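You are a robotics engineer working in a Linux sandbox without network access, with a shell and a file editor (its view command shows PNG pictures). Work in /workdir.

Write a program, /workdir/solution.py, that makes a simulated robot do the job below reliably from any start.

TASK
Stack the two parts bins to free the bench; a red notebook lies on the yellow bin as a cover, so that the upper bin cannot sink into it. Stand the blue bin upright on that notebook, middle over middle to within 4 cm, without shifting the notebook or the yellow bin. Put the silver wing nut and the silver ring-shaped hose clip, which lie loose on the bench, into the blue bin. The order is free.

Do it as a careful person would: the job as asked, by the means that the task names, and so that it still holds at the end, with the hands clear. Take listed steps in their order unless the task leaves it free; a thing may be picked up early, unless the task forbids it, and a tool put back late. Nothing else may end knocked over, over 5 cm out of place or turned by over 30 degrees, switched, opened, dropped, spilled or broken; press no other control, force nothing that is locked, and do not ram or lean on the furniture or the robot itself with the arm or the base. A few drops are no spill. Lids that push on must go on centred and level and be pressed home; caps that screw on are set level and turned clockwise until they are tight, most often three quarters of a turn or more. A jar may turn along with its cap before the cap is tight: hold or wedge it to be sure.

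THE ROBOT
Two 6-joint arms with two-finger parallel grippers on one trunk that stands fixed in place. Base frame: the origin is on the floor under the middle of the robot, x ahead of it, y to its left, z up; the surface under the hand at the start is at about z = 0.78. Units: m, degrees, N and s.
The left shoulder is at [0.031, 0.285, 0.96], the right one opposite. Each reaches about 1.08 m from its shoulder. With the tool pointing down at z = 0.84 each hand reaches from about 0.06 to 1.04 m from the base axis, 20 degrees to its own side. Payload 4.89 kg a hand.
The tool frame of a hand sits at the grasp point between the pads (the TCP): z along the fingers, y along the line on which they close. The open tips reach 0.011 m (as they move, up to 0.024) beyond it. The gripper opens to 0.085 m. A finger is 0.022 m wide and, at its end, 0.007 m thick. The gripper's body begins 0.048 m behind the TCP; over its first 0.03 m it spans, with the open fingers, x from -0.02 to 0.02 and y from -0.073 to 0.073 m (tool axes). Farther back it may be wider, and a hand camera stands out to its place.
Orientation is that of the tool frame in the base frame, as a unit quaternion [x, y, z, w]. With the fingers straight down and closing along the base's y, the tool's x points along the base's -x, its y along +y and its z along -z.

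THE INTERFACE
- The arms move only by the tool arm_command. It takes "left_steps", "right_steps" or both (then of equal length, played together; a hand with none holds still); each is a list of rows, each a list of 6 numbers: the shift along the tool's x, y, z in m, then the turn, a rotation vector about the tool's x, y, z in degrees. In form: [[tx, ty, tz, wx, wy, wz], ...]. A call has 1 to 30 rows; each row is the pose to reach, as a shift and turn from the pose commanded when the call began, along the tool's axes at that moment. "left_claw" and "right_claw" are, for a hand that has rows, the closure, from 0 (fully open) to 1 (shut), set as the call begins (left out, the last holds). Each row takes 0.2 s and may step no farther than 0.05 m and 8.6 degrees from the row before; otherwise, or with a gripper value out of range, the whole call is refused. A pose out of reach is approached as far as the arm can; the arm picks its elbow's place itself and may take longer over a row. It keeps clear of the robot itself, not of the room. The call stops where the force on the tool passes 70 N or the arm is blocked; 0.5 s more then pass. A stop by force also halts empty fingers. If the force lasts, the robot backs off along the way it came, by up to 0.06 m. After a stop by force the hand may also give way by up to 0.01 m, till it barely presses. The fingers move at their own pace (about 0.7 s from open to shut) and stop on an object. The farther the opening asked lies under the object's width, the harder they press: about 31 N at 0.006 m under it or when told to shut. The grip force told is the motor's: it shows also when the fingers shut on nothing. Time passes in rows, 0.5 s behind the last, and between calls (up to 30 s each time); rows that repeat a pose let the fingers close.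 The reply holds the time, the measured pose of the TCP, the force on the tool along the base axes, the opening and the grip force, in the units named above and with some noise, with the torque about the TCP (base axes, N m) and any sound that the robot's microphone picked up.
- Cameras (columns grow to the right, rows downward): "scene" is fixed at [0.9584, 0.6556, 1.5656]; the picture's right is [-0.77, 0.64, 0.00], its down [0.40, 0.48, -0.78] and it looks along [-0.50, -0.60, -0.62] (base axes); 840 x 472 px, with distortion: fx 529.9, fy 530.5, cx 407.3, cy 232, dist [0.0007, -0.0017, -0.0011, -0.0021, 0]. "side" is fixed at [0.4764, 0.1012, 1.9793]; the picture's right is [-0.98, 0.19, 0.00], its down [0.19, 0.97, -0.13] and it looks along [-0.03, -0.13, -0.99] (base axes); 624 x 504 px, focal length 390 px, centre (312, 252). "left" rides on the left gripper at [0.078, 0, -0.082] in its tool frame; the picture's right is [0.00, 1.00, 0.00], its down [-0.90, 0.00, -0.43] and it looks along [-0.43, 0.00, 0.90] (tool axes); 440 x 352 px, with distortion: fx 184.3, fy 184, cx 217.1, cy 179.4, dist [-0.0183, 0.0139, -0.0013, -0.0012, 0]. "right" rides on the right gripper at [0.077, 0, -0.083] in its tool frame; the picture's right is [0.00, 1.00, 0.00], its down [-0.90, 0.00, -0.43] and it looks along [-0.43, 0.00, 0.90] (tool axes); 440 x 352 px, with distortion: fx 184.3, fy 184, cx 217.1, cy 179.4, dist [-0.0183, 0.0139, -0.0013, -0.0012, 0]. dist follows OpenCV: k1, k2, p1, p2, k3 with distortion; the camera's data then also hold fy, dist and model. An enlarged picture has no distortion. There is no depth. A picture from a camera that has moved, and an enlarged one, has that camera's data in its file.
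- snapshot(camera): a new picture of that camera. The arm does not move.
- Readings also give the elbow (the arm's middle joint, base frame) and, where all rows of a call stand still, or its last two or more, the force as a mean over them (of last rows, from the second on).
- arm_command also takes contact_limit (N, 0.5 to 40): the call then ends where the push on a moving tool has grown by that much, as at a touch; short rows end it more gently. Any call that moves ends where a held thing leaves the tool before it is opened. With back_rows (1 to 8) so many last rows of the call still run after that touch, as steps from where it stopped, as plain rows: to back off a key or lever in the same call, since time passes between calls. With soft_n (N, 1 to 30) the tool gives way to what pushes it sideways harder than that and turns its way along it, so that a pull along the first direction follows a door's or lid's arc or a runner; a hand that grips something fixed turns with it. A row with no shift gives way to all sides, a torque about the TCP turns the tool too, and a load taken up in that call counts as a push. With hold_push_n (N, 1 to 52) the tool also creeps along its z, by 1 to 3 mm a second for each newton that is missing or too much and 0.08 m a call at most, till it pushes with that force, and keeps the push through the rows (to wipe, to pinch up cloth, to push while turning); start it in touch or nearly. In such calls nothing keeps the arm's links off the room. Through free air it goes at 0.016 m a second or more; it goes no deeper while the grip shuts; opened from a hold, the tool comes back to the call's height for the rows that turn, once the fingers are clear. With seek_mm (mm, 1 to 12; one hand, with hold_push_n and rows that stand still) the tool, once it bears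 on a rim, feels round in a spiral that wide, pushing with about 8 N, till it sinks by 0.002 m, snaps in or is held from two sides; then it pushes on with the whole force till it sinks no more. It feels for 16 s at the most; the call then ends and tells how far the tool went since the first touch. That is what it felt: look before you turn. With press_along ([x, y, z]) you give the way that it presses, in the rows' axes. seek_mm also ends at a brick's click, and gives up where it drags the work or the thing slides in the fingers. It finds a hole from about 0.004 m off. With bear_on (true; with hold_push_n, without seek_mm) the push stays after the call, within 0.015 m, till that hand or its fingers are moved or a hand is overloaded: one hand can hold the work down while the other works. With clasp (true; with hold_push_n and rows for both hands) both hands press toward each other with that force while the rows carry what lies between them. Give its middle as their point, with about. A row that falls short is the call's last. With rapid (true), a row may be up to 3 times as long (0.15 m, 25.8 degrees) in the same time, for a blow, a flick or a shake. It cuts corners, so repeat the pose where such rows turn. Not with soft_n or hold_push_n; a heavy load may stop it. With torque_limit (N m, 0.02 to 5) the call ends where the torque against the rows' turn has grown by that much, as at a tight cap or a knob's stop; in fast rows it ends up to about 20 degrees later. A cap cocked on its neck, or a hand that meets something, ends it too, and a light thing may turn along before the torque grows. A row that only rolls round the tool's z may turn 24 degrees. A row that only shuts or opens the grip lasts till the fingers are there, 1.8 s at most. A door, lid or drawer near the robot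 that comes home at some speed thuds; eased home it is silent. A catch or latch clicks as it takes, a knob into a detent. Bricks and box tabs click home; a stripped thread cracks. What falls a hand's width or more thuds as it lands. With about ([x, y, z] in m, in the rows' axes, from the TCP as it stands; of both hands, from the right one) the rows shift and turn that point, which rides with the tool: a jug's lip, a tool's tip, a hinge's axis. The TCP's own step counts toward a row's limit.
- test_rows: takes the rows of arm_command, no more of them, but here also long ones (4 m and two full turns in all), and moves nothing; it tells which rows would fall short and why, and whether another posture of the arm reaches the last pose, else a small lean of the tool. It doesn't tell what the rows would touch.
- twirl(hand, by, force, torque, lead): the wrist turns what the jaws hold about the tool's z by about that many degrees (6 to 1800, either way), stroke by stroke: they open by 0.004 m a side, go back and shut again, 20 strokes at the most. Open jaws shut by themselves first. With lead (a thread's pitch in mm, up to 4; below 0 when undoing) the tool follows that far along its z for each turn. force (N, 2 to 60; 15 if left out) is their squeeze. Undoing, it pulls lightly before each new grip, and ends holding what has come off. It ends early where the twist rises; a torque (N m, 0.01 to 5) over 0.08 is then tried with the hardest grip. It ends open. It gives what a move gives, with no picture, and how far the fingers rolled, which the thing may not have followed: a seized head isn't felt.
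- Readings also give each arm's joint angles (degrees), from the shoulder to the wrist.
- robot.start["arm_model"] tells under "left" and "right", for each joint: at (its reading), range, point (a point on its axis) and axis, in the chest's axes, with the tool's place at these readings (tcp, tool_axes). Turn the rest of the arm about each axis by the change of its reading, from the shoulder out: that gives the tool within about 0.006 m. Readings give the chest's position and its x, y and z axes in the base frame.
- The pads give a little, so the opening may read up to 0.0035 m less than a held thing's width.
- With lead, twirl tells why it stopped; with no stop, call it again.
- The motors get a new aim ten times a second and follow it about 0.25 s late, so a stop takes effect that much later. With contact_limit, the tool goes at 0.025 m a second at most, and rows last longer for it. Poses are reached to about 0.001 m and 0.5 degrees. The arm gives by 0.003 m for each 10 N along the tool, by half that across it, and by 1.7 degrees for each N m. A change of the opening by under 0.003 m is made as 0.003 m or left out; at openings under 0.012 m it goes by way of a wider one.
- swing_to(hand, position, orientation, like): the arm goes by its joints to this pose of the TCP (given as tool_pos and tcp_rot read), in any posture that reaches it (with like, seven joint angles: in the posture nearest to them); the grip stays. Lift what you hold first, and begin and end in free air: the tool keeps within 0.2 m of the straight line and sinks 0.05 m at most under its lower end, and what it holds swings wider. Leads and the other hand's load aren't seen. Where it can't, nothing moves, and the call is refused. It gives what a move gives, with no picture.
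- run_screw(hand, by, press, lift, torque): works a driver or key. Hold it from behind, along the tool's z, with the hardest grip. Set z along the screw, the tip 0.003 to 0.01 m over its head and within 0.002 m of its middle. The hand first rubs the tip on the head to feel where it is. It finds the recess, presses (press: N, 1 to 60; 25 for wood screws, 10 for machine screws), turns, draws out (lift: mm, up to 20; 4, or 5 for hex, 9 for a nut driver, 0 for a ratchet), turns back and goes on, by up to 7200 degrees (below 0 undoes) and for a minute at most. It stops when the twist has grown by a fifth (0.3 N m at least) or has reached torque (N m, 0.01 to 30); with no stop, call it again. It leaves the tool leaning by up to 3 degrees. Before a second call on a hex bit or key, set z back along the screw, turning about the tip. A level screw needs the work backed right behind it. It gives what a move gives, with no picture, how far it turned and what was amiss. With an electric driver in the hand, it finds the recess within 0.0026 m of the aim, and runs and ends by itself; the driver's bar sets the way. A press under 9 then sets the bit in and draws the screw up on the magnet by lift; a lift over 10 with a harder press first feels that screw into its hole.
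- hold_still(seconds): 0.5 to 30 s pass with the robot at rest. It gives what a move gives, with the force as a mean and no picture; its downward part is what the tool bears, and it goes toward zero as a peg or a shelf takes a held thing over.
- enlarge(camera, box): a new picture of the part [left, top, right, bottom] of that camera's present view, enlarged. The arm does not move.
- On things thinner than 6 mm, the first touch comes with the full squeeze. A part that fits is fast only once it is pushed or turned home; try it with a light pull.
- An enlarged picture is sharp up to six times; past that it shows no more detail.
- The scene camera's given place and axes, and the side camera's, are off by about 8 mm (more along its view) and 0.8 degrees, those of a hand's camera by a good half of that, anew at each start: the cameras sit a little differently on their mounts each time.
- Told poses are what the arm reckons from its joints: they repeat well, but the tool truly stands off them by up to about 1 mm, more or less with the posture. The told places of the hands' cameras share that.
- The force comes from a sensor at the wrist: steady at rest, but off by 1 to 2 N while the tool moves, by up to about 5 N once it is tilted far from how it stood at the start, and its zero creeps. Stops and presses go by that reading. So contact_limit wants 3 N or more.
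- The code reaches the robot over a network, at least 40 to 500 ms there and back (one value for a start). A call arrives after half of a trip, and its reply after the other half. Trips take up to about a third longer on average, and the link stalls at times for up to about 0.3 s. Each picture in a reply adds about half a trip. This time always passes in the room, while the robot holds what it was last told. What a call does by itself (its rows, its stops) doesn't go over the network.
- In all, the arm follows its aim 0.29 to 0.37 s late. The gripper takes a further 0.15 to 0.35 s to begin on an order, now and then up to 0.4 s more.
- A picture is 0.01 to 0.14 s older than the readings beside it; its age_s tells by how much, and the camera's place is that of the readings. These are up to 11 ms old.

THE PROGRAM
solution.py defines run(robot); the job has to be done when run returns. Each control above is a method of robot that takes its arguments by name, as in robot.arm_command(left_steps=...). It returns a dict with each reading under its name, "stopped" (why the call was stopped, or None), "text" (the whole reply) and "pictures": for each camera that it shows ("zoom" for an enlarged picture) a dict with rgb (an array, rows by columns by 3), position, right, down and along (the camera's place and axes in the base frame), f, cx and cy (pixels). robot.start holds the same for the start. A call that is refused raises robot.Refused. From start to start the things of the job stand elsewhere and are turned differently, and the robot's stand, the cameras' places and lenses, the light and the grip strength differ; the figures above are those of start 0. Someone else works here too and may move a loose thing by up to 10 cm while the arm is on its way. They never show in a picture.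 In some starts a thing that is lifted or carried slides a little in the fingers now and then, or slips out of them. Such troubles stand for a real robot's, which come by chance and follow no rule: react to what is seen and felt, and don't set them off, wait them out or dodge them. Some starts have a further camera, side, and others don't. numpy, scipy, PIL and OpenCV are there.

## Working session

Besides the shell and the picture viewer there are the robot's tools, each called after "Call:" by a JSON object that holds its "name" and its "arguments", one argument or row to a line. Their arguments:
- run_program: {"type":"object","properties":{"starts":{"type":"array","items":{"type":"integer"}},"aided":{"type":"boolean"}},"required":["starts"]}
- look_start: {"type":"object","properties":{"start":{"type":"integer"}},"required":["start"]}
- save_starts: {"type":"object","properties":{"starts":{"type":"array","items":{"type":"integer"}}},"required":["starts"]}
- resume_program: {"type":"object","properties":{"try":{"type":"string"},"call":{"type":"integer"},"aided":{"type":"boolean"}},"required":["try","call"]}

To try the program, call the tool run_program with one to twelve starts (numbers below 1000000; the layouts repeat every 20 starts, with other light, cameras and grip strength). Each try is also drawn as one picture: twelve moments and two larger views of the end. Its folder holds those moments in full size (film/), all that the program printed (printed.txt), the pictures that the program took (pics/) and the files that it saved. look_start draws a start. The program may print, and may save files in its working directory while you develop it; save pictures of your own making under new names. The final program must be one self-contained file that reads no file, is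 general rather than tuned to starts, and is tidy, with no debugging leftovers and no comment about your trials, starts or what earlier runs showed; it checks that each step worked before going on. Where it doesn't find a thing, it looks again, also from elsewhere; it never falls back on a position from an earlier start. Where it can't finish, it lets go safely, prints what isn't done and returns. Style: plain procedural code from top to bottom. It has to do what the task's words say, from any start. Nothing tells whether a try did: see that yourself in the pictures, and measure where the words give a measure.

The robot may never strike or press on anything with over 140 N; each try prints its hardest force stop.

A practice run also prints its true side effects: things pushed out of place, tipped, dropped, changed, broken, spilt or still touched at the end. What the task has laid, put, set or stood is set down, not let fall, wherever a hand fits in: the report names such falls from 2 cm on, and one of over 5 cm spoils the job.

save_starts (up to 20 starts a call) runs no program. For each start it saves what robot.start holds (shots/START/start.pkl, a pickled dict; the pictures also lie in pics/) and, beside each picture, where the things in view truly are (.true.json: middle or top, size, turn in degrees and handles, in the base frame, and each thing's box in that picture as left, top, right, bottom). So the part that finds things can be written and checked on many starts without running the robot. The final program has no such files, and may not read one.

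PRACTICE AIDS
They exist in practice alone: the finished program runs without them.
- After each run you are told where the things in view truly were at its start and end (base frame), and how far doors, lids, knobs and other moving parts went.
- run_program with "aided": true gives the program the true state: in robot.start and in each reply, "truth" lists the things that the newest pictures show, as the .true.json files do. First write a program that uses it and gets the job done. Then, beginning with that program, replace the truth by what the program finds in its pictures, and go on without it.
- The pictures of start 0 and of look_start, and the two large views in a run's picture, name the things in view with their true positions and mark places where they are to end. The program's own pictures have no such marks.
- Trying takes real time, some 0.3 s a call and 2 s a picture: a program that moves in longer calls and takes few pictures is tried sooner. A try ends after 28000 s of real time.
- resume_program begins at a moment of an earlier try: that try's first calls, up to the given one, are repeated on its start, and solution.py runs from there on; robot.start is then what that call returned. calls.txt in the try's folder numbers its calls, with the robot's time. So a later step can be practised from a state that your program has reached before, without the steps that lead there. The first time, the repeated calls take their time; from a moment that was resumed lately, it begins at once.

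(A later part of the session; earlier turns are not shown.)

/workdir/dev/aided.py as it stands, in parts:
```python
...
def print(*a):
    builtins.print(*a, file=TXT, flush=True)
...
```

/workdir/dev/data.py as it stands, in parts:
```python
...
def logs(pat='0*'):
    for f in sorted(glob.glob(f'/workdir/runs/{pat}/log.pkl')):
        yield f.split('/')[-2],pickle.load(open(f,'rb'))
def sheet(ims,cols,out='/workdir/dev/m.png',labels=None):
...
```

```bash
cd /workdir && cat dev/aided.py && cat dev/vis.py dev/data.py dev/t1.py dev/logs.sh
```

```text
import numpy as np, cv2, pickle
from scipy.spatial.transform import Rotation as Rot
BENCH = 0.78
UP = np.array([0, 0, 1.0])
state = {}
LOG = []
TXT = open('log.txt', 'w')
import builtins
def print(*a):
    builtins.print(*a, file=TXT, flush=True)
def note(r):
    state.update({k: v for k, v in r.items() if k != 'pictures'})
    return r
def unit(a):
    return np.array([np.cos(np.radians(a)), np.sin(np.radians(a)), 0.0])
def wrap(a, about=0.0, period=360.0):
    return about + (a - about + period / 2) % period - period / 2
def attitude(yaw, pitch=0.0, roll=0.0):
    return Rot.from_euler('z', yaw, degrees=True) * Rot.from_quat([0, 1, 0, 0]) * Rot.from_euler('YX', [pitch, roll], degrees=True)
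def pose(hand):
    return np.array(state[hand + '_tool_pos'], float), Rot.from_quat(state[hand + '_tcp_rot'])
def neutral_yaw(hand, p):
    s = 1 if hand == 'left' else -1
    dx, dy = p[0] - 0.06, p[1] - s * 0.42
    return np.degrees(np.arctan2(dy, dx) + s * np.arcsin(0.127 / np.hypot(dx, dy)))
def angles(hand):
    p, R = pose(hand)
    yaw, pitch, roll = (R * Rot.from_quat([0, 1, 0, 0])).as_euler('ZYX', degrees=True)
    return np.array([wrap(yaw, neutral_yaw(hand, p)), pitch, -roll])
def move(robot, hand, p, ang=None, step=0.045, turn=8.0, opening=None, **kw):
    p0, a0 = pose(hand)[0], angles(hand)
    p = np.array(p, float)
    a1 = a0 if ang is None else np.array(list(ang) + [0.0] * (3 - len(ang)))
    if ang is not None: a1[0] = wrap(a1[0], neutral_yaw(hand, p))
    n = max(np.linalg.norm(p - p0) / step, np.abs(a1 - a0).sum() / turn)
    n = int(np.ceil(n * 1.25 + 0.01))
    t = np.minimum(np.minimum(np.arange(1, n + 1), np.arange(n, 0, -1)), max(1, n / 5))
    s = np.cumsum(t) / t.sum()
    for part in np.array_split(s, int(np.ceil(n / 21))):
        q, R = pose(hand)
        rows = [[*R.inv().apply(p0 + k * (p - p0) - q), *(R.inv() * attitude(*(a0 + k * (a1 - a0)))).as_rotvec(degrees=True)] for k in part]
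        a = {hand + '_steps': [[float(x) for x in r] for r in rows]}
        if opening is not None: a[hand + '_claw'] = float(1 - opening / 0.085)
        r = note(robot.arm_command(**a, **kw))
        if r['stopped']:
            print('  STOP', r['stopped'][:110], pose(hand)[0])
            return r['stopped']
def grip(robot, hand, opening):
    r = note(robot.arm_command(**{hand + '_steps': [[0.0] * 6] * 2, hand + '_claw': float(1 - opening / 0.085)}))
    return state[hand + '_grip_width']
def tip(w):
    return 0.024 - 8.7 * (w / 2 - 0.004) ** 2
def hand_points(w):
    t, h = tip(w), w / 2
    boxes = [(-0.011, 0.011, h, h + 0.008, t - 0.015, t), (-0.011, 0.011, h, h + 0.015, t - 0.037, t - 0.015),
             (-0.018, 0.018, h, h + 0.033, t - 0.06, t - 0.033), (-0.018, 0.018, 0.0, 0.064 + 0.13 * w, -0.095, -0.052),
             (-0.06, 0.0, 0.0, 0.022, -0.122, -0.074), (0.0, 0.103, 0.0, 0.022, -0.12, -0.07)]
    pts = [[x, s * y, z] for b in boxes for x in np.linspace(*b[:2], 3) for y in b[2:4] for z in b[4:] for s in (1, -1)]
    pts += [[*(0.042 * unit(a)[:2]), z] for a in range(0, 360, 30) for z in (-0.075, -0.13, -0.18, -0.24)]
    return np.array(pts)
def box_gap(pts, c, yaw, half, top):
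    d = pts - [c[0], c[1], 0]
    q = np.stack([np.abs(d @ unit(yaw)) - half[0], np.abs(d @ unit(yaw + 90)) - half[1], pts[:, 2] - top], 1)
    return (np.linalg.norm(np.maximum(q, 0), axis=1) + np.minimum(q.max(1), 0)).min()
def plan_grasp(kind, c, axis, obstacles):
    if kind == 'wing nut':
        opts = [(axis + 90 + d, abs(d) / 12, 0.034, 0.012) for d in range(-30, 31, 10)] + [(axis + d, 4 + abs(d) / 5, 0.058, 0.038) for d in (-10, -5, 0, 5, 10)]
    else:
        opts = [(axis + 90 + d, abs(d) / 40, 0.066, 0.041) for d in range(-40, 41, 10)] + [(axis + d, 3 + abs(d) / 5, 0.072, 0.049) for d in (-20, -10, 0, 10, 20)]
    best = None
    for closing, cost0, w, held in opts:
        cloud = hand_points(w)
        for yaw in (closing - 90, closing + 90):
            yaw = wrap(yaw, neutral_yaw('left', c))
            if abs(yaw - neutral_yaw('left', c)) > 150: continue
            for pitch in range(-35, 36, 5):
                R = attitude(yaw, pitch)
                z = R.apply(UP)
                a = np.radians(abs(pitch))
                p = np.array([c[0], c[1], BENCH + 0.009]) - z * (tip(held) - (0.0075 - 0.011 * np.sin(a)) / np.cos(a))
                pts = R.apply(cloud) + p
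                gap = min(box_gap(pts, *o) for o in obstacles)
                if pts[cloud[:, 2] < -0.05, 2].min() < BENCH + 0.015 or stretch('left', p - 0.13 * z, R) > 0.8: continue
                cost = cost0 + abs(pitch) / 15 + abs(yaw) / 120 + max(0, 0.02 - gap) * 200 + max(0, 0.007 - gap) * 3000
                if best is None or cost < best[0]: best = (cost, p, (yaw, pitch), w, held, gap, cost0)
    return best
def proj(c, P):
    d = np.array(P, float) - c['position']
    z = d @ c['along']
    return np.array([c['cx'] + c['f'] * (d @ c['right']) / z, c['cy'] + c.get('fy', c['f']) * (d @ c['down']) / z])
TRUTH = {}
def keep(r, tag, hand):
    for t in r.get('truth', []): TRUTH[t['name']] = t
    for k, c in r['pictures'].items():
        LOG.append(dict(tag=tag, cam=c, hand=hand, pos=state[hand + '_tool_pos'], rot=state[hand + '_tcp_rot'], w=state[hand + '_grip_width'], truth=dict(TRUTH), seen=[t['name'] for t in r.get('truth', [])]))
    return c
def snap(robot, hand, tag, cam=None):
    return keep(robot.snapshot(camera=cam or hand), tag, hand)
def zoom(robot, hand, tag, c, P, half):
    H, W = c['rgb'].shape[:2]
    u, v = proj(c, P); hv = half * 0.8
    u = np.clip(u, half, W - half); v = np.clip(v, hv, H - hv)
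    return keep(robot.enlarge(camera=hand, box=[int(u - half), int(v - hv), int(u + half), int(v + hv)]), tag, hand)
def tr(n):
    t = TRUTH[n]
    return np.array(t['centre']), t['yaw']
def show(tag, n, hand):
    t = TRUTH[n]; p, R = pose(hand)
    print(tag, n, 't', state['t'], t['centre'], t['yaw'], 'tilt', t['tilt'], 'in tool', np.round(R.inv().apply(np.array(t['centre']) - p), 3), 'w', state[hand + '_grip_width'], 'F', state[hand + '_force'], state[hand + '_torque'])
def stretch(hand, p, R):
    s = 1 if hand == 'left' else -1
    z = R.apply(UP)
    wrist = np.array(p) - 0.242 * z
    n = unit(neutral_yaw(hand, wrist) + 90)
    a = np.cross(z, n); a /= np.linalg.norm(a)
    d = wrist - 0.1 * a - [0.06, s * 0.42, 0.96]
    return np.linalg.norm(d - (d @ n) * n)
def view(robot, hand, target, dist, yaw, pitch=0, tag=''):
    for pt in range(pitch, -50, -5):
        R = attitude(yaw, pt)
        p = np.array(target) - R.apply(dist * np.array([-0.06, 0, 1]) + [0.077, 0, -0.082])
        if stretch(hand, p, R) < 0.795: break
    move(robot, hand, p, [yaw, pt], opening=0.085)
    print('view', tag, np.round(p, 3), yaw, pt, 'err', np.round(np.linalg.norm(pose(hand)[0] - p), 4), 'stretch %.3f' % stretch(hand, p, R), state[hand + '_joint angles'])
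    return snap(robot, hand, tag)
def run(robot):
    try: job(robot)
    finally: pickle.dump(LOG, open('log.pkl', 'wb'))
def job(robot):
    note(robot.start)
    for t in robot.start['truth']: TRUTH[t['name']] = t
    B = 'bin of washers'
    move(robot, 'left', [0.5, 0.35, 1.22], [0])
    snap(robot, 'left', 'home')
    view(robot, 'right', [0.6, -0.25, 0.9], 0.5, 0, -15, 'survey')
    view(robot, 'right', tr('notebook')[0], 0.36, 30, -20, 'notebook')
    nb, nby = tr('notebook')
    for attempt in range(4):
        b, by = tr(B)
        side = 1 if unit(by) @ [-1, -0.5, 0] > 0 else -1
        P = b + side * 0.0733 * unit(by) - 0.015 * unit(by + 90)
        yaw = wrap(by + 90, neutral_yaw('right', P) / 2, 180)
        view(robot, 'right', [*b[:2], 0.905], 0.35, yaw, 0, 'binabove'); show('above', B, 'right')
        if np.linalg.norm(tr(B)[0] - b) > 0.004: continue
        move(robot, 'right', [*P[:2], 0.96], [yaw], opening=0.05)
        snap(robot, 'right', 'binpre'); show('pre', B, 'right')
        if np.linalg.norm(tr(B)[0] - b) > 0.004:
            move(robot, 'right', [*P[:2], 1.15], [yaw], opening=0.085); continue
        move(robot, 'right', [*P[:2], 0.885], [yaw], contact_limit=5)
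        grip(robot, 'right', 0)
        snap(robot, 'right', 'bingrip'); show('grip', B, 'right')
        P = pose('right')[0]
        rel = Rot.from_euler('z', -yaw, degrees=True).apply(tr(B)[0] - P)
        st = move(robot, 'right', [*P[:2], 1.055], [yaw], step=0.025)
        if not st:
            snap(robot, 'right', 'binheld'); show('held', B, 'right')
            yaw2 = wrap(nby + 90, yaw, 180)
            Q = nb - Rot.from_euler('z', yaw2, degrees=True).apply(rel)
            st = move(robot, 'right', [*Q[:2], 1.055], [yaw2], step=0.03, turn=7)
        snap(robot, 'right', 'binheld'); show('over', B, 'right')
        if not st:
            move(robot, 'right', [*Q[:2], 1.015], [yaw2], contact_limit=5)
            snap(robot, 'right', 'binset'); show('set', B, 'right')
        grip(robot, 'right', 0.04)
        move(robot, 'right', [*pose('right')[0][:2], 1.15])
        if not st: break
        view(robot, 'right', [0.6, -0.25, 0.9], 0.5, 0, -15, 'survey')
    move(robot, 'right', [0.45, -0.45, 1.22], [0], opening=0.085)
    view(robot, 'left', [*nb[:2], 1.0], 0.36, -35, -25, 'stack')
    view(robot, 'left', [*nb[:2], 1.043], 0.26, 0, -10, 'stack')
    show('stack', B, 'left'); print(TRUTH['notebook'])
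    for k, name in enumerate(('wing nut', 'hose clip')):
        other = ('wing nut', 'hose clip')[1 - k]
        for attempt in range(4):
            c = view(robot, 'left', [nb[0] - 0.04, nb[1] + 0.3, BENCH], 0.46, 0, 0, 'parts')
            if k == 0 or attempt:
                for x in (-0.1, 0.1):
                    for y in (0.19, 0.43):
                        zoom(robot, 'left', 'tile', c, [nb[0] - 0.04 + x, nb[1] + y, BENCH], 65)
            b, by = tr(B)
            c0, ax = tr(name)
            if c0[2] > 0.85: print('part is high', c0); break
            if name == 'hose clip': ax -= 90
            obstacles = [(nb, nby, (0.08, 0.12), 0.92), (b, by, (0.076, 0.118), 1.045), (tr(other)[0], 0, (0.022, 0.022), 0.80)]
            cost, p, ang, w, held, gap, c00 = plan_grasp(name, c0, ax, obstacles)
            print('plan', name, c0, ax, 'ang', ang, 'w', w, 'gap %.3f' % gap, 'cost0', c00)
            z = attitude(*ang).apply(UP)
            move(robot, 'left', [*(p - 0.13 * z)[:2], 1.13], ang)
            move(robot, 'left', p - 0.13 * z, ang)
            c = snap(robot, 'left', 'near ' + name); zoom(robot, 'left', 'nearzoom ' + name, c, c0, 45)
            if np.linalg.norm(tr(name)[0] - c0) > 0.003:
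                show('moved near', name, 'left'); move(robot, 'left', [*pose('left')[0][:2], 1.13]); continue
            move(robot, 'left', p - 0.045 * z, ang, opening=w)
            c = snap(robot, 'left', 'pre ' + name)
            if np.linalg.norm(tr(name)[0] - c0) > 0.003:
                show('moved pre', name, 'left'); move(robot, 'left', p - 0.13 * z, ang); move(robot, 'left', [*pose('left')[0][:2], 1.13]); continue
            move(robot, 'left', p, ang, contact_limit=5)
            width = grip(robot, 'left', 0)
            snap(robot, 'left', 'grip ' + name); show('grip', name, 'left')
            st = move(robot, 'left', p - 0.1 * z, ang, step=0.03)
            st = st or move(robot, 'left', [*pose('left')[0][:2], 1.10], ang)
            yaw = by + 90
            spot = b + unit(by + 90) * (0.035, -0.015)[k]
            st = st or move(robot, 'left', [*spot[:2], 1.10], [yaw])
            snap(robot, 'left', 'over ' + name); show('over', name, 'left')
            if st or state['left_grip_width'] < 0.002:
                move(robot, 'left', [*pose('left')[0][:2], 1.13]); continue
            move(robot, 'left', [*spot[:2], 1.015], [yaw])
            move(robot, 'left', [*spot[:2], 0.935], [yaw], contact_limit=4)
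            snap(robot, 'left', 'down ' + name); show('down', name, 'left')
            grip(robot, 'left', state['left_grip_width'] + 0.01)
            move(robot, 'left', [*spot[:2], 1.12], [yaw], step=0.025)
            view(robot, 'left', [*b[:2], 0.96], 0.3, 0, -5, 'after ' + name); show('after', name, 'left'); show('after', B, 'left')
            break
    move(robot, 'left', [0.5, 0.35, 1.22], [0], opening=0.085)
exec(open('/workdir/dev/p0_head.py').read()); exec(open('/workdir/dev/p2_vision.py').read())
import os
if os.path.exists('/workdir/dev/p3_parts.py'): exec(open('/workdir/dev/p3_parts.py').read())
def prep(l):
    h=l['hand']; readings[h+'_tool_pos']=l['pos']; readings[h+'_tcp_rot']=l['rot']; readings[h+'_grip_width']=l['w']
    return prepare(h,l['cam'])
def overlay(pic,faces,place,col=(0,255,0)):
    im=pic['image'].copy(); im[pic['clear']<0.5]=im[pic['clear']<0.5]*0.6+np.array([60,0,60])
    if place is not None:
        pts,n,_=outline(pic,faces,place)
        for u,v in project(pic,placed(pts,place)): im[int(round(v)),int(round(u))]=col
    return im
import pickle,glob,numpy as np,cv2
def logs(pat='0*'):
    for f in sorted(glob.glob(f'/workdir/runs/{pat}/log.pkl')):
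        yield f.split('/')[-2],pickle.load(open(f,'rb'))
def sheet(ims,cols,out='/workdir/dev/m.png',labels=None):
    h=max(i.shape[0] for i in ims); w=max(i.shape[1] for i in ims); rows=(len(ims)+cols-1)//cols
    M=np.zeros((rows*h,cols*w,3),np.uint8)
    for k,im in enumerate(ims):
        im=np.ascontiguousarray(np.clip(im,0,255).astype(np.uint8))
        if im.ndim==2: im=cv2.cvtColor(im,cv2.COLOR_GRAY2RGB)
        if labels: cv2.putText(im,str(labels[k]),(3,12),0,0.4,(0,255,0),1)
        M[k//cols*h:k//cols*h+im.shape[0],k%cols*w:k%cols*w+im.shape[1]]=im
    cv2.imwrite(out,M[:,:,::-1])
from data import *; from vis import *; import time
np.set_printoptions(precision=1,suppress=True,linewidth=200)
ims=[];lab=[]
for n,L in logs('00[56]*'):
    mounts.clear(); out=[]
    for l in L:
        tag=l['tag']
        if 'zoom' in tag or tag=='tile': continue
        pic=prep(l); T=l['truth']
        t0=time.time()
        if tag in('survey','binabove','stack'):
            t=T['bin of washers']; lev=BOOK_TOP if tag=='stack' else BENCH
            p=spot_bin([pic],lev)
            if p is None: out.append(f'{tag} None')
            else: out.append(f"{tag} {np.r_[(p[:2]-t['centre'][:2])*1000,wrap(p[3]-t['yaw'])]} {fit_outline([pic],blueness,bin_faces(),p,(2,))[1]:.2f}")
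            if '006' in n and len(ims)<12: ims.append(overlay(pic,bin_faces(),p)); lab.append(n+tag)
        if tag in('survey','notebook'):
            t=T['notebook']; p=spot_notebook([pic])
            out.append('nb None' if p is None else f"nb {np.r_[(p[:2]-t['centre'][:2])*1000,wrap(p[3]-t['yaw'],0,180)]} {fit_outline([pic],redness,[flat_face(BOOK_HALF)],p,(2,))[1]:.2f}")
    print(n,' | '.join(out)); print('    ',[m['change']*1000 for m in mounts.values()])
sheet(ims,4,labels=lab)
#!/bin/bash
# usage: logs.sh RUNPREFIX PATTERN
for d in /workdir/runs/$1*; do echo "== $(basename $d)"; grep -E "$2" $d/log.txt | sed -e 's/np.float64//g' -e 's/bin of washers/bin/' | cut -c1-${3:-170}; done
```

```bash
cd /workdir/dev && cat > t2.py <<'E'
from data import *; from vis import *
ims=[];lab=[]
for n,L in logs('006*'):
    for tag in ('nearzoom wing nut','pre wing nut','nearzoom hose clip','pre hose clip'):
        l=[l for l in L if l['tag']==tag][0]
        ims.append(l['cam']['rgb']); lab.append(n+' '+tag)
sheet(ims[:12],4,labels=lab[:12]); 
sheet(ims[12:],4,out='/workdir/dev/m2.png',labels=lab[12:])
E
python3 t2.py
```

```text
(no output)
```

View /workdir/dev/m.png

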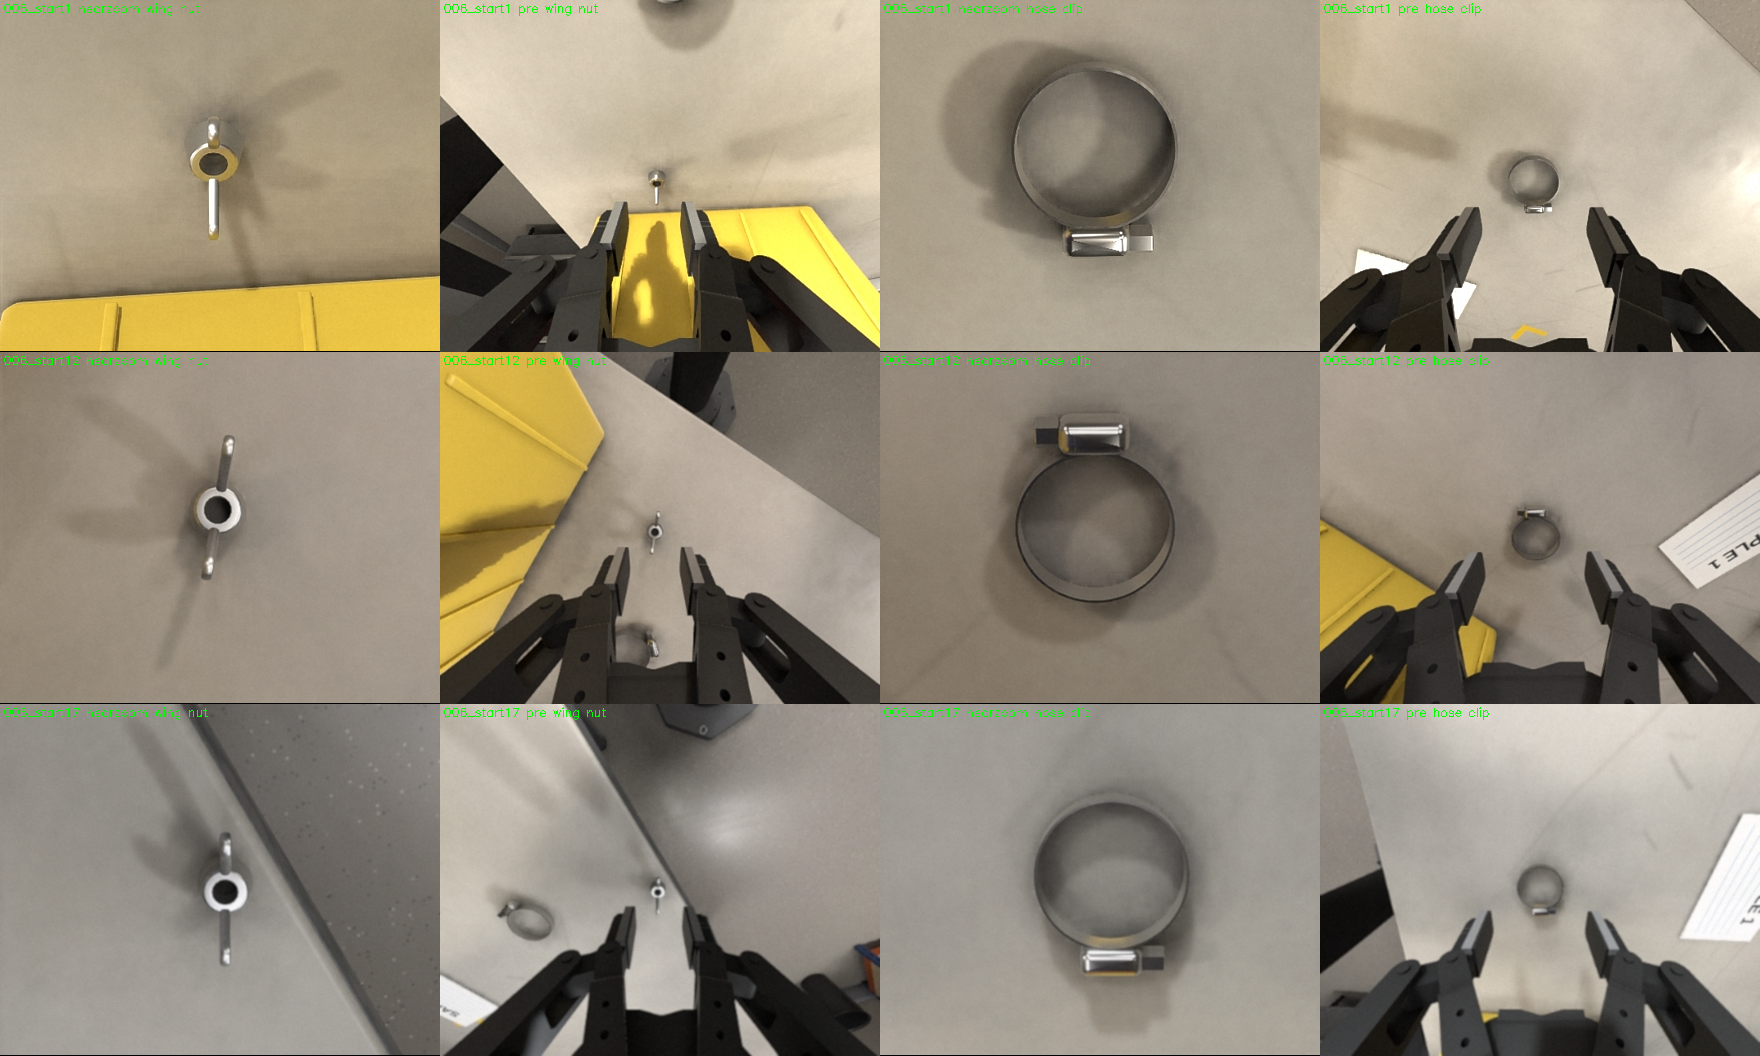

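View /workdir/dev/m2.png

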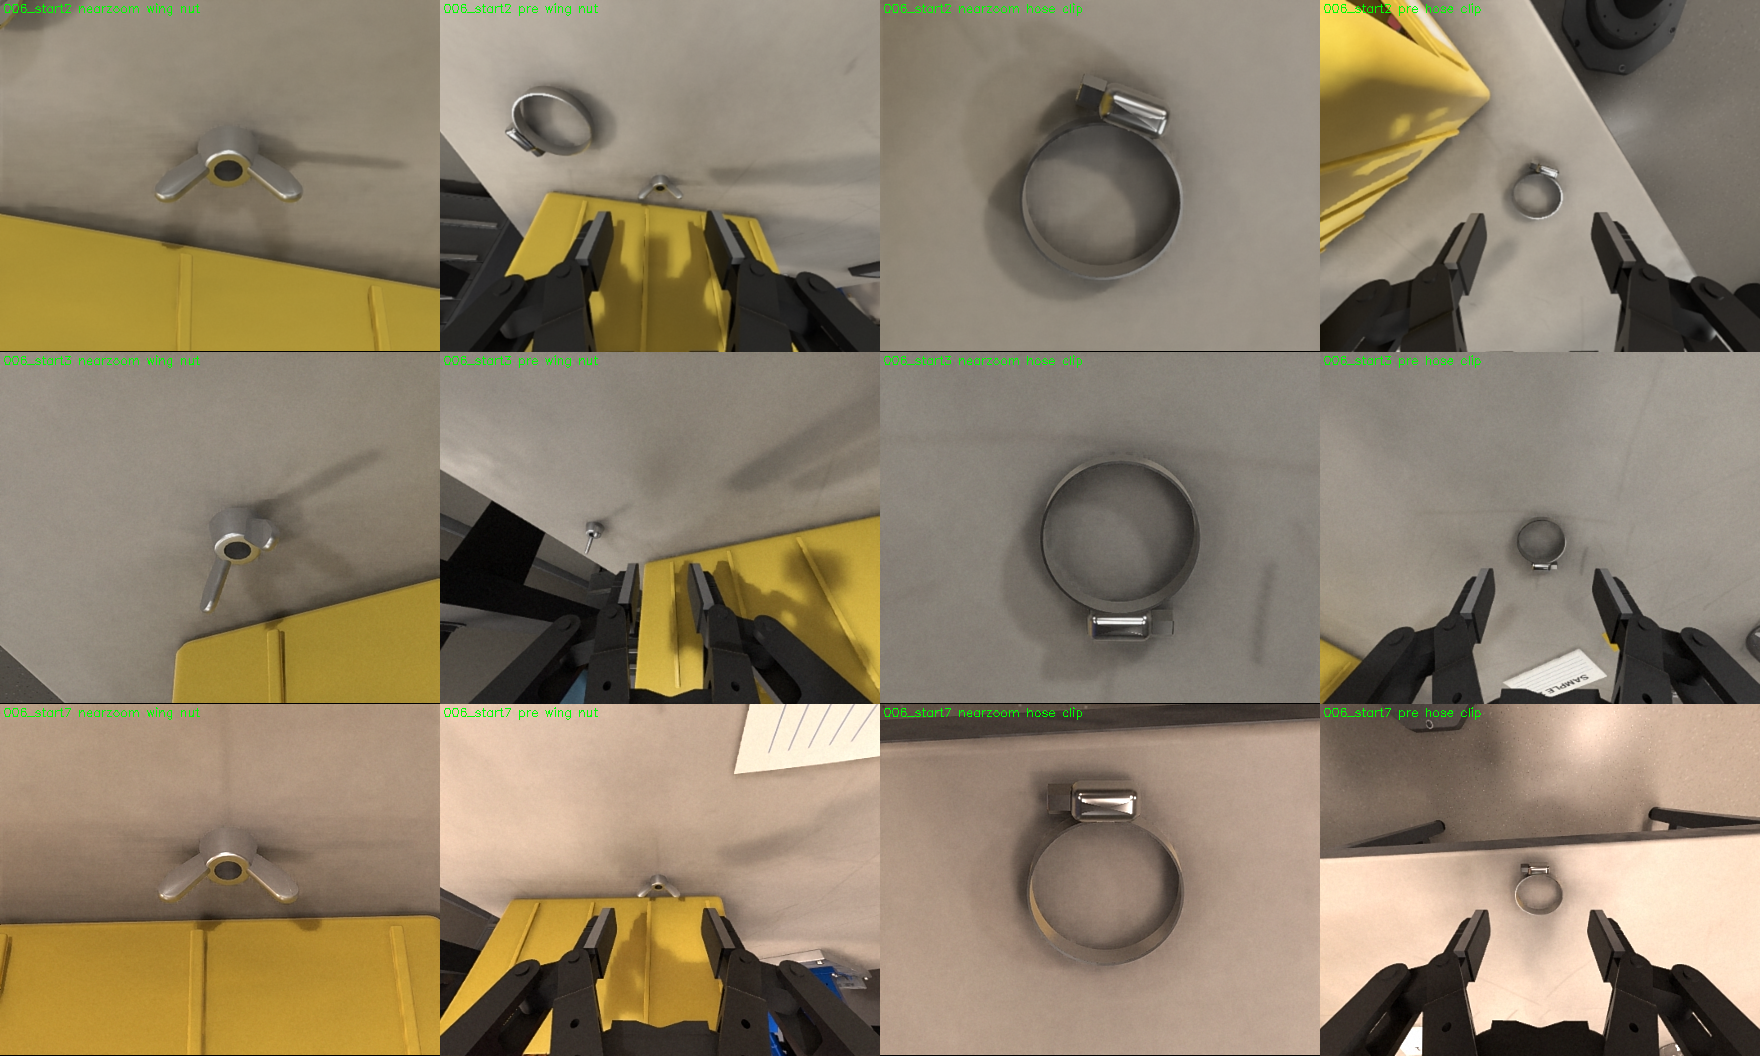

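```bash
cd /workdir/dev && cat > t2.py <<'E'
from data import *; from vis import *
ims=[];lab=[]
for n,L in logs('006*'):
    for l in [l for l in L if l['tag']=='tile'][:4]:
        ims.append(l['cam']['rgb']); lab.append(n+' '+str(round(l['cam']['f'])))
sheet(ims[:12],4,labels=lab[:12]); 
sheet(ims[12:],4,out='/workdir/dev/m2.png',labels=lab[12:])
E
python3 t2.py
```

```text
(no output)
```

View /workdir/dev/m.png

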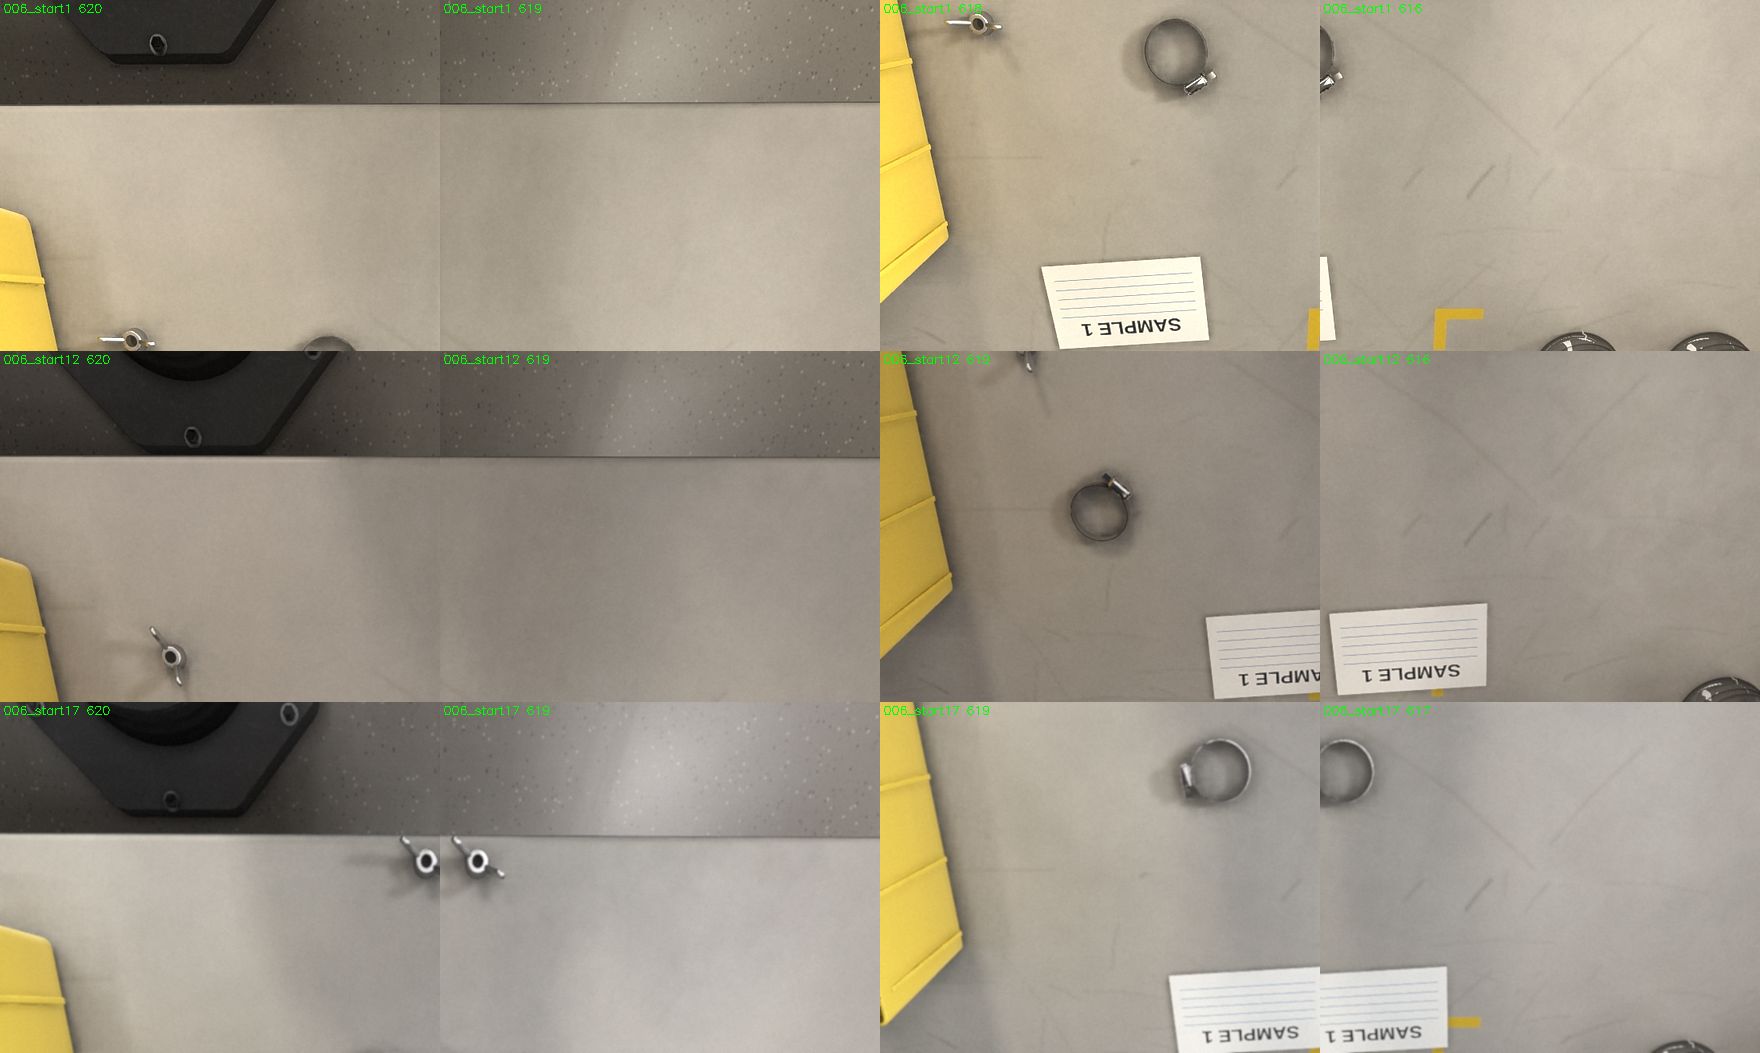

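```bash
cd /workdir && dev/logs.sh 006 'STOP|^over|^grip|^down|moved' 190 | grep -v "force on the tool changed" | head -80; grep -h -i -E "STOP|left the tool" runs/005_start*/printed.txt | head -20
```

```text
== 006_start1
grip bin t 16.3 [0.646, -0.259, 0.843] -11.0 tilt 0 in tool [-0.016 -0.072  0.043] w 0.0028 F [0.3, 0.6, 0.6] [-0.15, -0.32, 0.1]
over bin t 23.4 [0.63, 0.052, 1.006] -90.0 tilt 2 in tool [-0.015 -0.072  0.051] w 0.0028 F [0.0, 0.2, -3.9] [0.26, 0.04, 0.0]
grip wing nut t 54.0 [0.587, 0.175, 0.79] 85.0 tilt 0 in tool [-0.    -0.001  0.019] w 0.0123 F [0.2, -0.1, -0.8] [-0.04, 0.06, 0.0]
  STOP stopped in row 4 (left hand): the held thing left the tool; the commanded pose is now the measured one [0.591  0.2073 0.8789]
over wing nut t 55.4 [0.588, 0.181, 0.79] 85.0 tilt 0 in tool [ 0.005 -0.001  0.093] w 0.0 F [-0.3, -0.3, -1.6] [-0.05, -0.01, -0.01]
grip wing nut t 75.2 [0.587, 0.181, 0.79] 85.0 tilt 0 in tool [ 0.    -0.001  0.019] w 0.0123 F [0.0, -0.1, -0.8] [-0.03, 0.03, 0.0]
over wing nut t 83.3 [0.665, 0.049, 1.08] -180.0 tilt 20 in tool [ 0.001 -0.     0.019] w 0.0123 F [0.0, -0.1, 0.0] [0.0, 0.02, -0.02]
down wing nut t 88.2 [0.665, 0.049, 0.933] -179.0 tilt 20 in tool [ 0.   -0.    0.02] w 0.0123 F [0.2, -0.4, 1.8] [0.02, 0.0, 0.0]
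grip hose clip t 107.3 [0.61, 0.308, 0.786] 121.0 tilt 1 in tool [-0.    -0.     0.018] w 0.042 F [0.3, -0.1, 0.3] [0.03, 0.05, 0.01]
over hose clip t 113.3 [0.617, 0.048, 1.083] 90.0 tilt 1 in tool [-0.001 -0.001  0.017] w 0.042 F [0.2, 0.3, -0.2] [-0.02, 0.04, -0.01]
down hose clip t 118.6 [0.615, 0.049, 0.928] 86.0 tilt 0 in tool [-0.     0.     0.017] w 0.0416 F [-0.3, -0.2, 0.9] [0.01, -0.07, 0.0]
== 006_start12
grip bin t 22.0 [0.646, -0.213, 0.843] -76.0 tilt 0 in tool [-0.015  0.072  0.043] w 0.0028 F [0.0, 0.3, 1.1] [0.53, -0.53, -0.06]
over bin t 29.7 [0.58, -0.001, 1.009] -90.0 tilt 2 in tool [-0.015  0.072  0.048] w 0.0028 F [-0.3, -0.3, -3.8] [-0.27, -0.05, 0.0]
grip wing nut t 69.9 [0.518, 0.154, 0.79] -149.0 tilt 1 in tool [0.001 0.    0.019] w 0.0123 F [0.2, 0.0, -0.6] [-0.02, 0.05, -0.03]
over wing nut t 78.2 [0.616, -0.001, 1.079] -180.0 tilt 23 in tool [ 0.001 -0.001  0.021] w 0.0123 F [0.0, 0.4, -0.2] [-0.08, 0.02, 0.01]
down wing nut t 84.6 [0.615, 0.0, 0.933] 180.0 tilt 22 in tool [ 0.001 -0.     0.021] w 0.0123 F [0.3, 0.4, 1.2] [-0.09, -0.03, 0.01]
grip hose clip t 111.5 [0.627, 0.197, 0.786] -133.0 tilt 1 in tool [-0.001  0.     0.017] w 0.042 F [0.1, 0.0, 0.3] [-0.04, 0.01, 0.02]
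over hose clip t 119.2 [0.566, -0.001, 1.083] -83.0 tilt 3 in tool [-0.    -0.001  0.017] w 0.0416 F [0.7, 0.5, -0.1] [-0.09, 0.1, 0.02]
down hose clip t 125.9 [0.566, -0.001, 0.929] -82.0 tilt 2 in tool [-0.    -0.     0.016] w 0.0416 F [0.0, -0.1, 1.7] [0.0, 0.0, 0.01]
== 006_start17
grip bin t 17.1 [0.606, -0.326, 0.843] 68.0 tilt 0 in tool [0.016 0.071 0.043] w 0.0032 F [1.1, 0.0, 1.9] [0.49, 0.15, -0.06]
over bin t 23.6 [0.583, 0.051, 1.007] 90.0 tilt 2 in tool [0.015 0.072 0.051] w 0.0029 F [-0.5, -0.2, -4.0] [-0.26, -0.11, -0.01]
grip wing nut t 51.5 [0.425, 0.364, 0.79] 59.0 tilt 0 in tool [0.001 0.    0.015] w 0.0125 F [-0.9, 0.5, -0.1] [-0.06, -0.15, 0.0]
over wing nut t 64.0 [0.542, 0.05, 1.089] -180.0 tilt 2 in tool [-0.005  0.     0.011] w 0.0125 F [-0.3, 0.2, -0.1] [-0.03, -0.06, -0.01]
down wing nut t 69.1 [0.541, 0.05, 0.936] -180.0 tilt 1 in tool [-0.006 -0.     0.011] w 0.0125 F [-0.9, -0.1, 1.8] [0.0, -0.1, 0.0]
grip hose clip t 95.0 [0.556, 0.326, 0.786] 8.0 tilt 1 in tool [-0.    -0.001  0.017] w 0.042 F [-1.1, -0.2, 3.2] [0.03, -0.12, 0.0]
over hose clip t 102.5 [0.596, 0.049, 1.083] -85.0 tilt 2 in tool [-0.001  0.     0.018] w 0.0415 F [-0.5, 0.3, -0.2] [-0.05, -0.07, 0.0]
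down hose clip t 107.7 [0.596, 0.05, 0.928] -85.0 tilt 0 in tool [-0.001  0.     0.017] w 0.0415 F [-0.5, 0.5, 0.8] [-0.09, -0.06, 0.01]
== 006_start2
grip bin t 20.6 [0.594, -0.473, 0.843] 59.0 tilt 0 in tool [0.016 0.072 0.042] w 0.0033 F [1.1, -0.4, 0.1] [0.23, -0.29, -0.09]
over bin t 29.0 [0.633, -0.001, 1.003] 90.0 tilt 2 in tool [0.015 0.071 0.056] w 0.0027 F [0.5, -0.7, -4.1] [-0.21, 0.05, -0.01]
grip wing nut t 63.6 [0.613, 0.11, 0.79] 14.0 tilt 0 in tool [-0.001 -0.001  0.018] w 0.0375 F [-0.6, 0.5, 0.2] [-0.04, -0.11, 0.01]
  STOP stopped in row 6 (left hand): the held thing left the tool; the commanded pose is now the measured one [0.602  0.16   1.0705]
over wing nut t 67.6 [0.485, 0.207, 0.79] -143.0 tilt 0 in tool [ 0.187 -0.1    0.223] w 0.0 F [-0.4, 0.4, -0.4] [-0.07, -0.1, 0.0]
grip wing nut t 87.2 [0.484, 0.207, 0.79] -143.0 tilt 0 in tool [0.001 0.    0.015] w 0.0123 F [-0.3, -0.3, -0.1] [0.04, -0.04, 0.0]
over wing nut t 100.2 [0.595, 0.0, 1.086] 0.0 tilt 1 in tool [-0.001  0.     0.014] w 0.0123 F [-0.4, 0.1, -0.3] [-0.02, -0.05, 0.0]
  STOP stopped in row 2 (left hand): the held thing left the tool; the commanded pose is now the measured one [5.961e-01 3.000e-04 9.730e-01]
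down wing nut t 104.4 [0.596, 0.0, 0.931] 0.0 tilt 0 in tool [-0.     0.     0.042] w 0.0 F [-0.2, 0.1, 0.3] [-0.02, -0.03, 0.0]
grip hose clip t 131.9 [0.532, 0.151, 0.786] -55.0 tilt 0 in tool [0.001 0.002 0.019] w 0.0399 F [-0.2, 0.4, 0.5] [-0.05, -0.02, -0.01]
over hose clip t 145.7 [0.645, -0.002, 1.081] 72.0 tilt 9 in tool [-0.001  0.002  0.018] w 0.0399 F [-0.3, -0.1, -0.6] [0.03, -0.04, -0.02]
down hose clip t 151.3 [0.645, -0.002, 0.931] 72.0 tilt 3 in tool [-0.001  0.002  0.019] w 0.0399 F [-0.5, -0.3, -0.2] [0.05, -0.07, -0.02]
== 006_start3
grip bin t 19.8 [0.658, -0.415, 0.843] -42.0 tilt 0 in tool [-0.015 -0.073  0.043] w 0.0027 F [-0.3, 0.2, 0.2] [-0.2, -0.29, -0.01]
over bin t 28.1 [0.63, 0.001, 1.009] -90.0 tilt 2 in tool [-0.015 -0.072  0.045] w 0.0027 F [0.0, -0.2, -4.6] [0.31, 0.04, -0.01]
moved pre wing nut t 60.5 [0.51, 0.151, 0.79] 35.0 tilt 0 in tool [ 0.011 -0.058  0.058] w 0.0335 F [-0.4, 1.3, 0.5] [-0.12, -0.08, 0.08]
grip wing nut t 85.0 [0.51, 0.15, 0.79] 35.0 tilt 0 in tool [ 0.002 -0.001  0.019] w 0.0124 F [-0.2, 1.2, 0.0] [-0.14, -0.04, 0.06]
over wing nut t 92.0 [0.663, 0.0, 1.081] 0.0 tilt 20 in tool [ 0.002 -0.001  0.02 ] w 0.0124 F [0.4, 0.8, -1.0] [-0.1, 0.05, 0.0]
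down wing nut t 97.4 [0.662, 0.0, 0.933] 0.0 tilt 20 in tool [0.002 0.    0.02 ] w 0.0124 F [-0.5, 0.1, 0.9] [-0.01, -0.02, 0.01]
grip hose clip t 119.5 [0.658, 0.361, 0.786] 57.0 tilt 0 in tool [0.    0.    0.017] w 0.042 F [0.2, 0.4, -0.1] [-0.04, 0.04, 0.01]
over hose clip t 126.9 [0.612, 0.0, 1.083] 90.0 tilt 0 in tool [-0.     0.     0.017] w 0.042 F [-0.3, 0.8, -0.6] [-0.11, -0.05, -0.01]
down hose clip t 132.6 [0.614, 0.0, 0.928] 90.0 tilt 0 in tool [ 0.    -0.     0.017] w 0.042 F [0.4, 0.4, 1.1] [-0.05, 0.03, 0.01]
== 006_start7
grip bin t 20.3 [0.643, -0.515, 0.843] -57.0 tilt 0 in tool [-0.015 -0.072  0.043] w 0.0029 F [0.2, 0.1, 0.0] [-0.42, -0.07, 0.02]
over bin t 29.1 [0.683, -0.05, 1.008] -90.0 tilt 2 in tool [-0.016 -0.073  0.046] w 0.0029 F [-0.1, -0.2, -4.4] [0.33, -0.02, 0.0]
grip wing nut t 64.5 [0.729, 0.051, 0.79] -2.0 tilt 0 in tool [-0.001  0.     0.019] w 0.0378 F [-0.2, -0.1, 0.8] [0.06, 0.04, -0.07]
over wing nut t 73.5 [0.716, -0.052, 1.081] 89.0 tilt 30 in tool [ 0.    -0.     0.019] w 0.0378 F [0.3, 0.0, -0.3] [0.0, 0.07, -0.01]
down wing nut t 79.0 [0.716, -0.052, 0.933] 89.0 tilt 30 in tool [ 0.    -0.001  0.02 ] w 0.0378 F [-0.2, -0.4, 1.8] [0.07, -0.03, 0.02]
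grip hose clip t 100.6 [0.546, 0.382, 0.786] -93.0 tilt 1 in tool [ 0.    -0.001  0.017] w 0.0419 F [-0.4, -0.1, 0.1] [0.0, -0.07, -0.01]
over hose clip t 108.4 [0.664, -0.052, 1.084] -92.0 tilt 1 in tool [ 0.001 -0.001  0.016] w 0.0419 F [0.4, 0.2, -0.1] [-0.04, 0.08, -0.01]
down hose clip t 114.2 [0.666, -0.051, 0.928] -92.0 tilt 1 in tool [0.    0.    0.017] w 0.0419 F [-0.9, -0.1, 1.2] [0.01, -0.12, -0.02]
  STOP stopped in row 2 (right hand): the force on the tool changed by as much as was asked; the commanded pose now l [ 0.6463 -0.0732  1.0247]
  STOP stopped in row 2 (right hand): the force on the tool changed by as much as was asked; the commanded pose now l [ 0.616  -0.0243  1.0246]
  STOP stopped in row 10 (left hand): the held thing left the tool; the commanded pose is now the measured one [0.6642 0.1053 1.1012]
  STOP stopped in row 3 (left hand): the force on the tool changed by as much as was asked; the commanded pose now li [0.6651 0.0491 0.9467]
  STOP stopped in row 3 (left hand): the force on the tool changed by as much as was asked; the commanded pose now li [0.6158 0.0493 0.9454]
  STOP stopped in row 2 (right hand): the force on the tool changed by as much as was asked; the commanded pose now l [0.6647 0.0214 1.0235]
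```

```bash
cd /workdir/dev && cat > t2.py <<'E'
from data import *; from vis import *
for n,L in logs('005_start4'):
    ims=[];lab=[]
    for l in L:
        if 'wing nut' in l['tag']:
            ims.append(l['cam']['rgb']); t=l['truth']['wing nut']; lab.append(l['tag']+' '+str(t['tilt'])); print(l['tag'],t)
sheet(ims[:12],4,labels=lab[:12])
print(l['truth']['hose clip'])
E
python3 t2.py
```

```text
near wing nut {'name': 'wing nut', 'centre': [0.661, 0.451, 0.79], 'size': [0.038, 0.012, 0.019], 'yaw': 137.0, 'tilt': 0, 'foot_top_z': [0.78, 0.799]}
nearzoom wing nut {'name': 'wing nut', 'centre': [0.661, 0.451, 0.79], 'size': [0.038, 0.012, 0.019], 'yaw': 137.0, 'tilt': 0, 'foot_top_z': [0.78, 0.799]}
pre wing nut {'name': 'wing nut', 'centre': [0.661, 0.451, 0.79], 'size': [0.038, 0.012, 0.019], 'yaw': 137.0, 'tilt': 0, 'foot_top_z': [0.78, 0.799]}
grip wing nut {'name': 'wing nut', 'centre': [0.661, 0.45, 0.79], 'size': [0.038, 0.012, 0.019], 'yaw': 138.0, 'tilt': 0, 'foot_top_z': [0.78, 0.799]}
over wing nut {'name': 'wing nut', 'centre': [0.676, 0.223, 0.785], 'size': [0.038, 0.012, 0.019], 'yaw': 175.0, 'tilt': 114, 'foot_top_z': [0.776, 0.795]}
near wing nut {'name': 'wing nut', 'centre': [0.676, 0.223, 0.785], 'size': [0.038, 0.012, 0.019], 'yaw': 175.0, 'tilt': 114, 'foot_top_z': [0.776, 0.795]}
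nearzoom wing nut {'name': 'wing nut', 'centre': [0.676, 0.223, 0.785], 'size': [0.038, 0.012, 0.019], 'yaw': 175.0, 'tilt': 114, 'foot_top_z': [0.776, 0.795]}
pre wing nut {'name': 'wing nut', 'centre': [0.676, 0.223, 0.785], 'size': [0.038, 0.012, 0.019], 'yaw': 175.0, 'tilt': 114, 'foot_top_z': [0.776, 0.795]}
grip wing nut {'name': 'wing nut', 'centre': [0.676, 0.22, 0.785], 'size': [0.038, 0.012, 0.019], 'yaw': 173.0, 'tilt': 112, 'foot_top_z': [0.776, 0.795]}
over wing nut {'name': 'wing nut', 'centre': [0.664, 0.046, 1.079], 'size': [0.038, 0.012, 0.019], 'yaw': 178.0, 'tilt': 112, 'foot_top_z': [1.07, 1.089]}
down wing nut {'name': 'wing nut', 'centre': [0.665, 0.046, 0.928], 'size': [0.038, 0.012, 0.019], 'yaw': 179.0, 'tilt': 108, 'foot_top_z': [0.919, 0.937]}
after wing nut {'name': 'wing nut', 'centre': [0.664, 0.045, 0.927], 'size': [0.038, 0.012, 0.019], 'yaw': 179.0, 'tilt': 114, 'foot_top_z': [0.918, 0.937]}
{'name': 'hose clip', 'centre': [0.615, 0.049, 0.928], 'size': [0.042, 0.049, 0.012], 'yaw': 91.0, 'tilt': 0, 'foot_top_z': [0.922, 0.934]}
```

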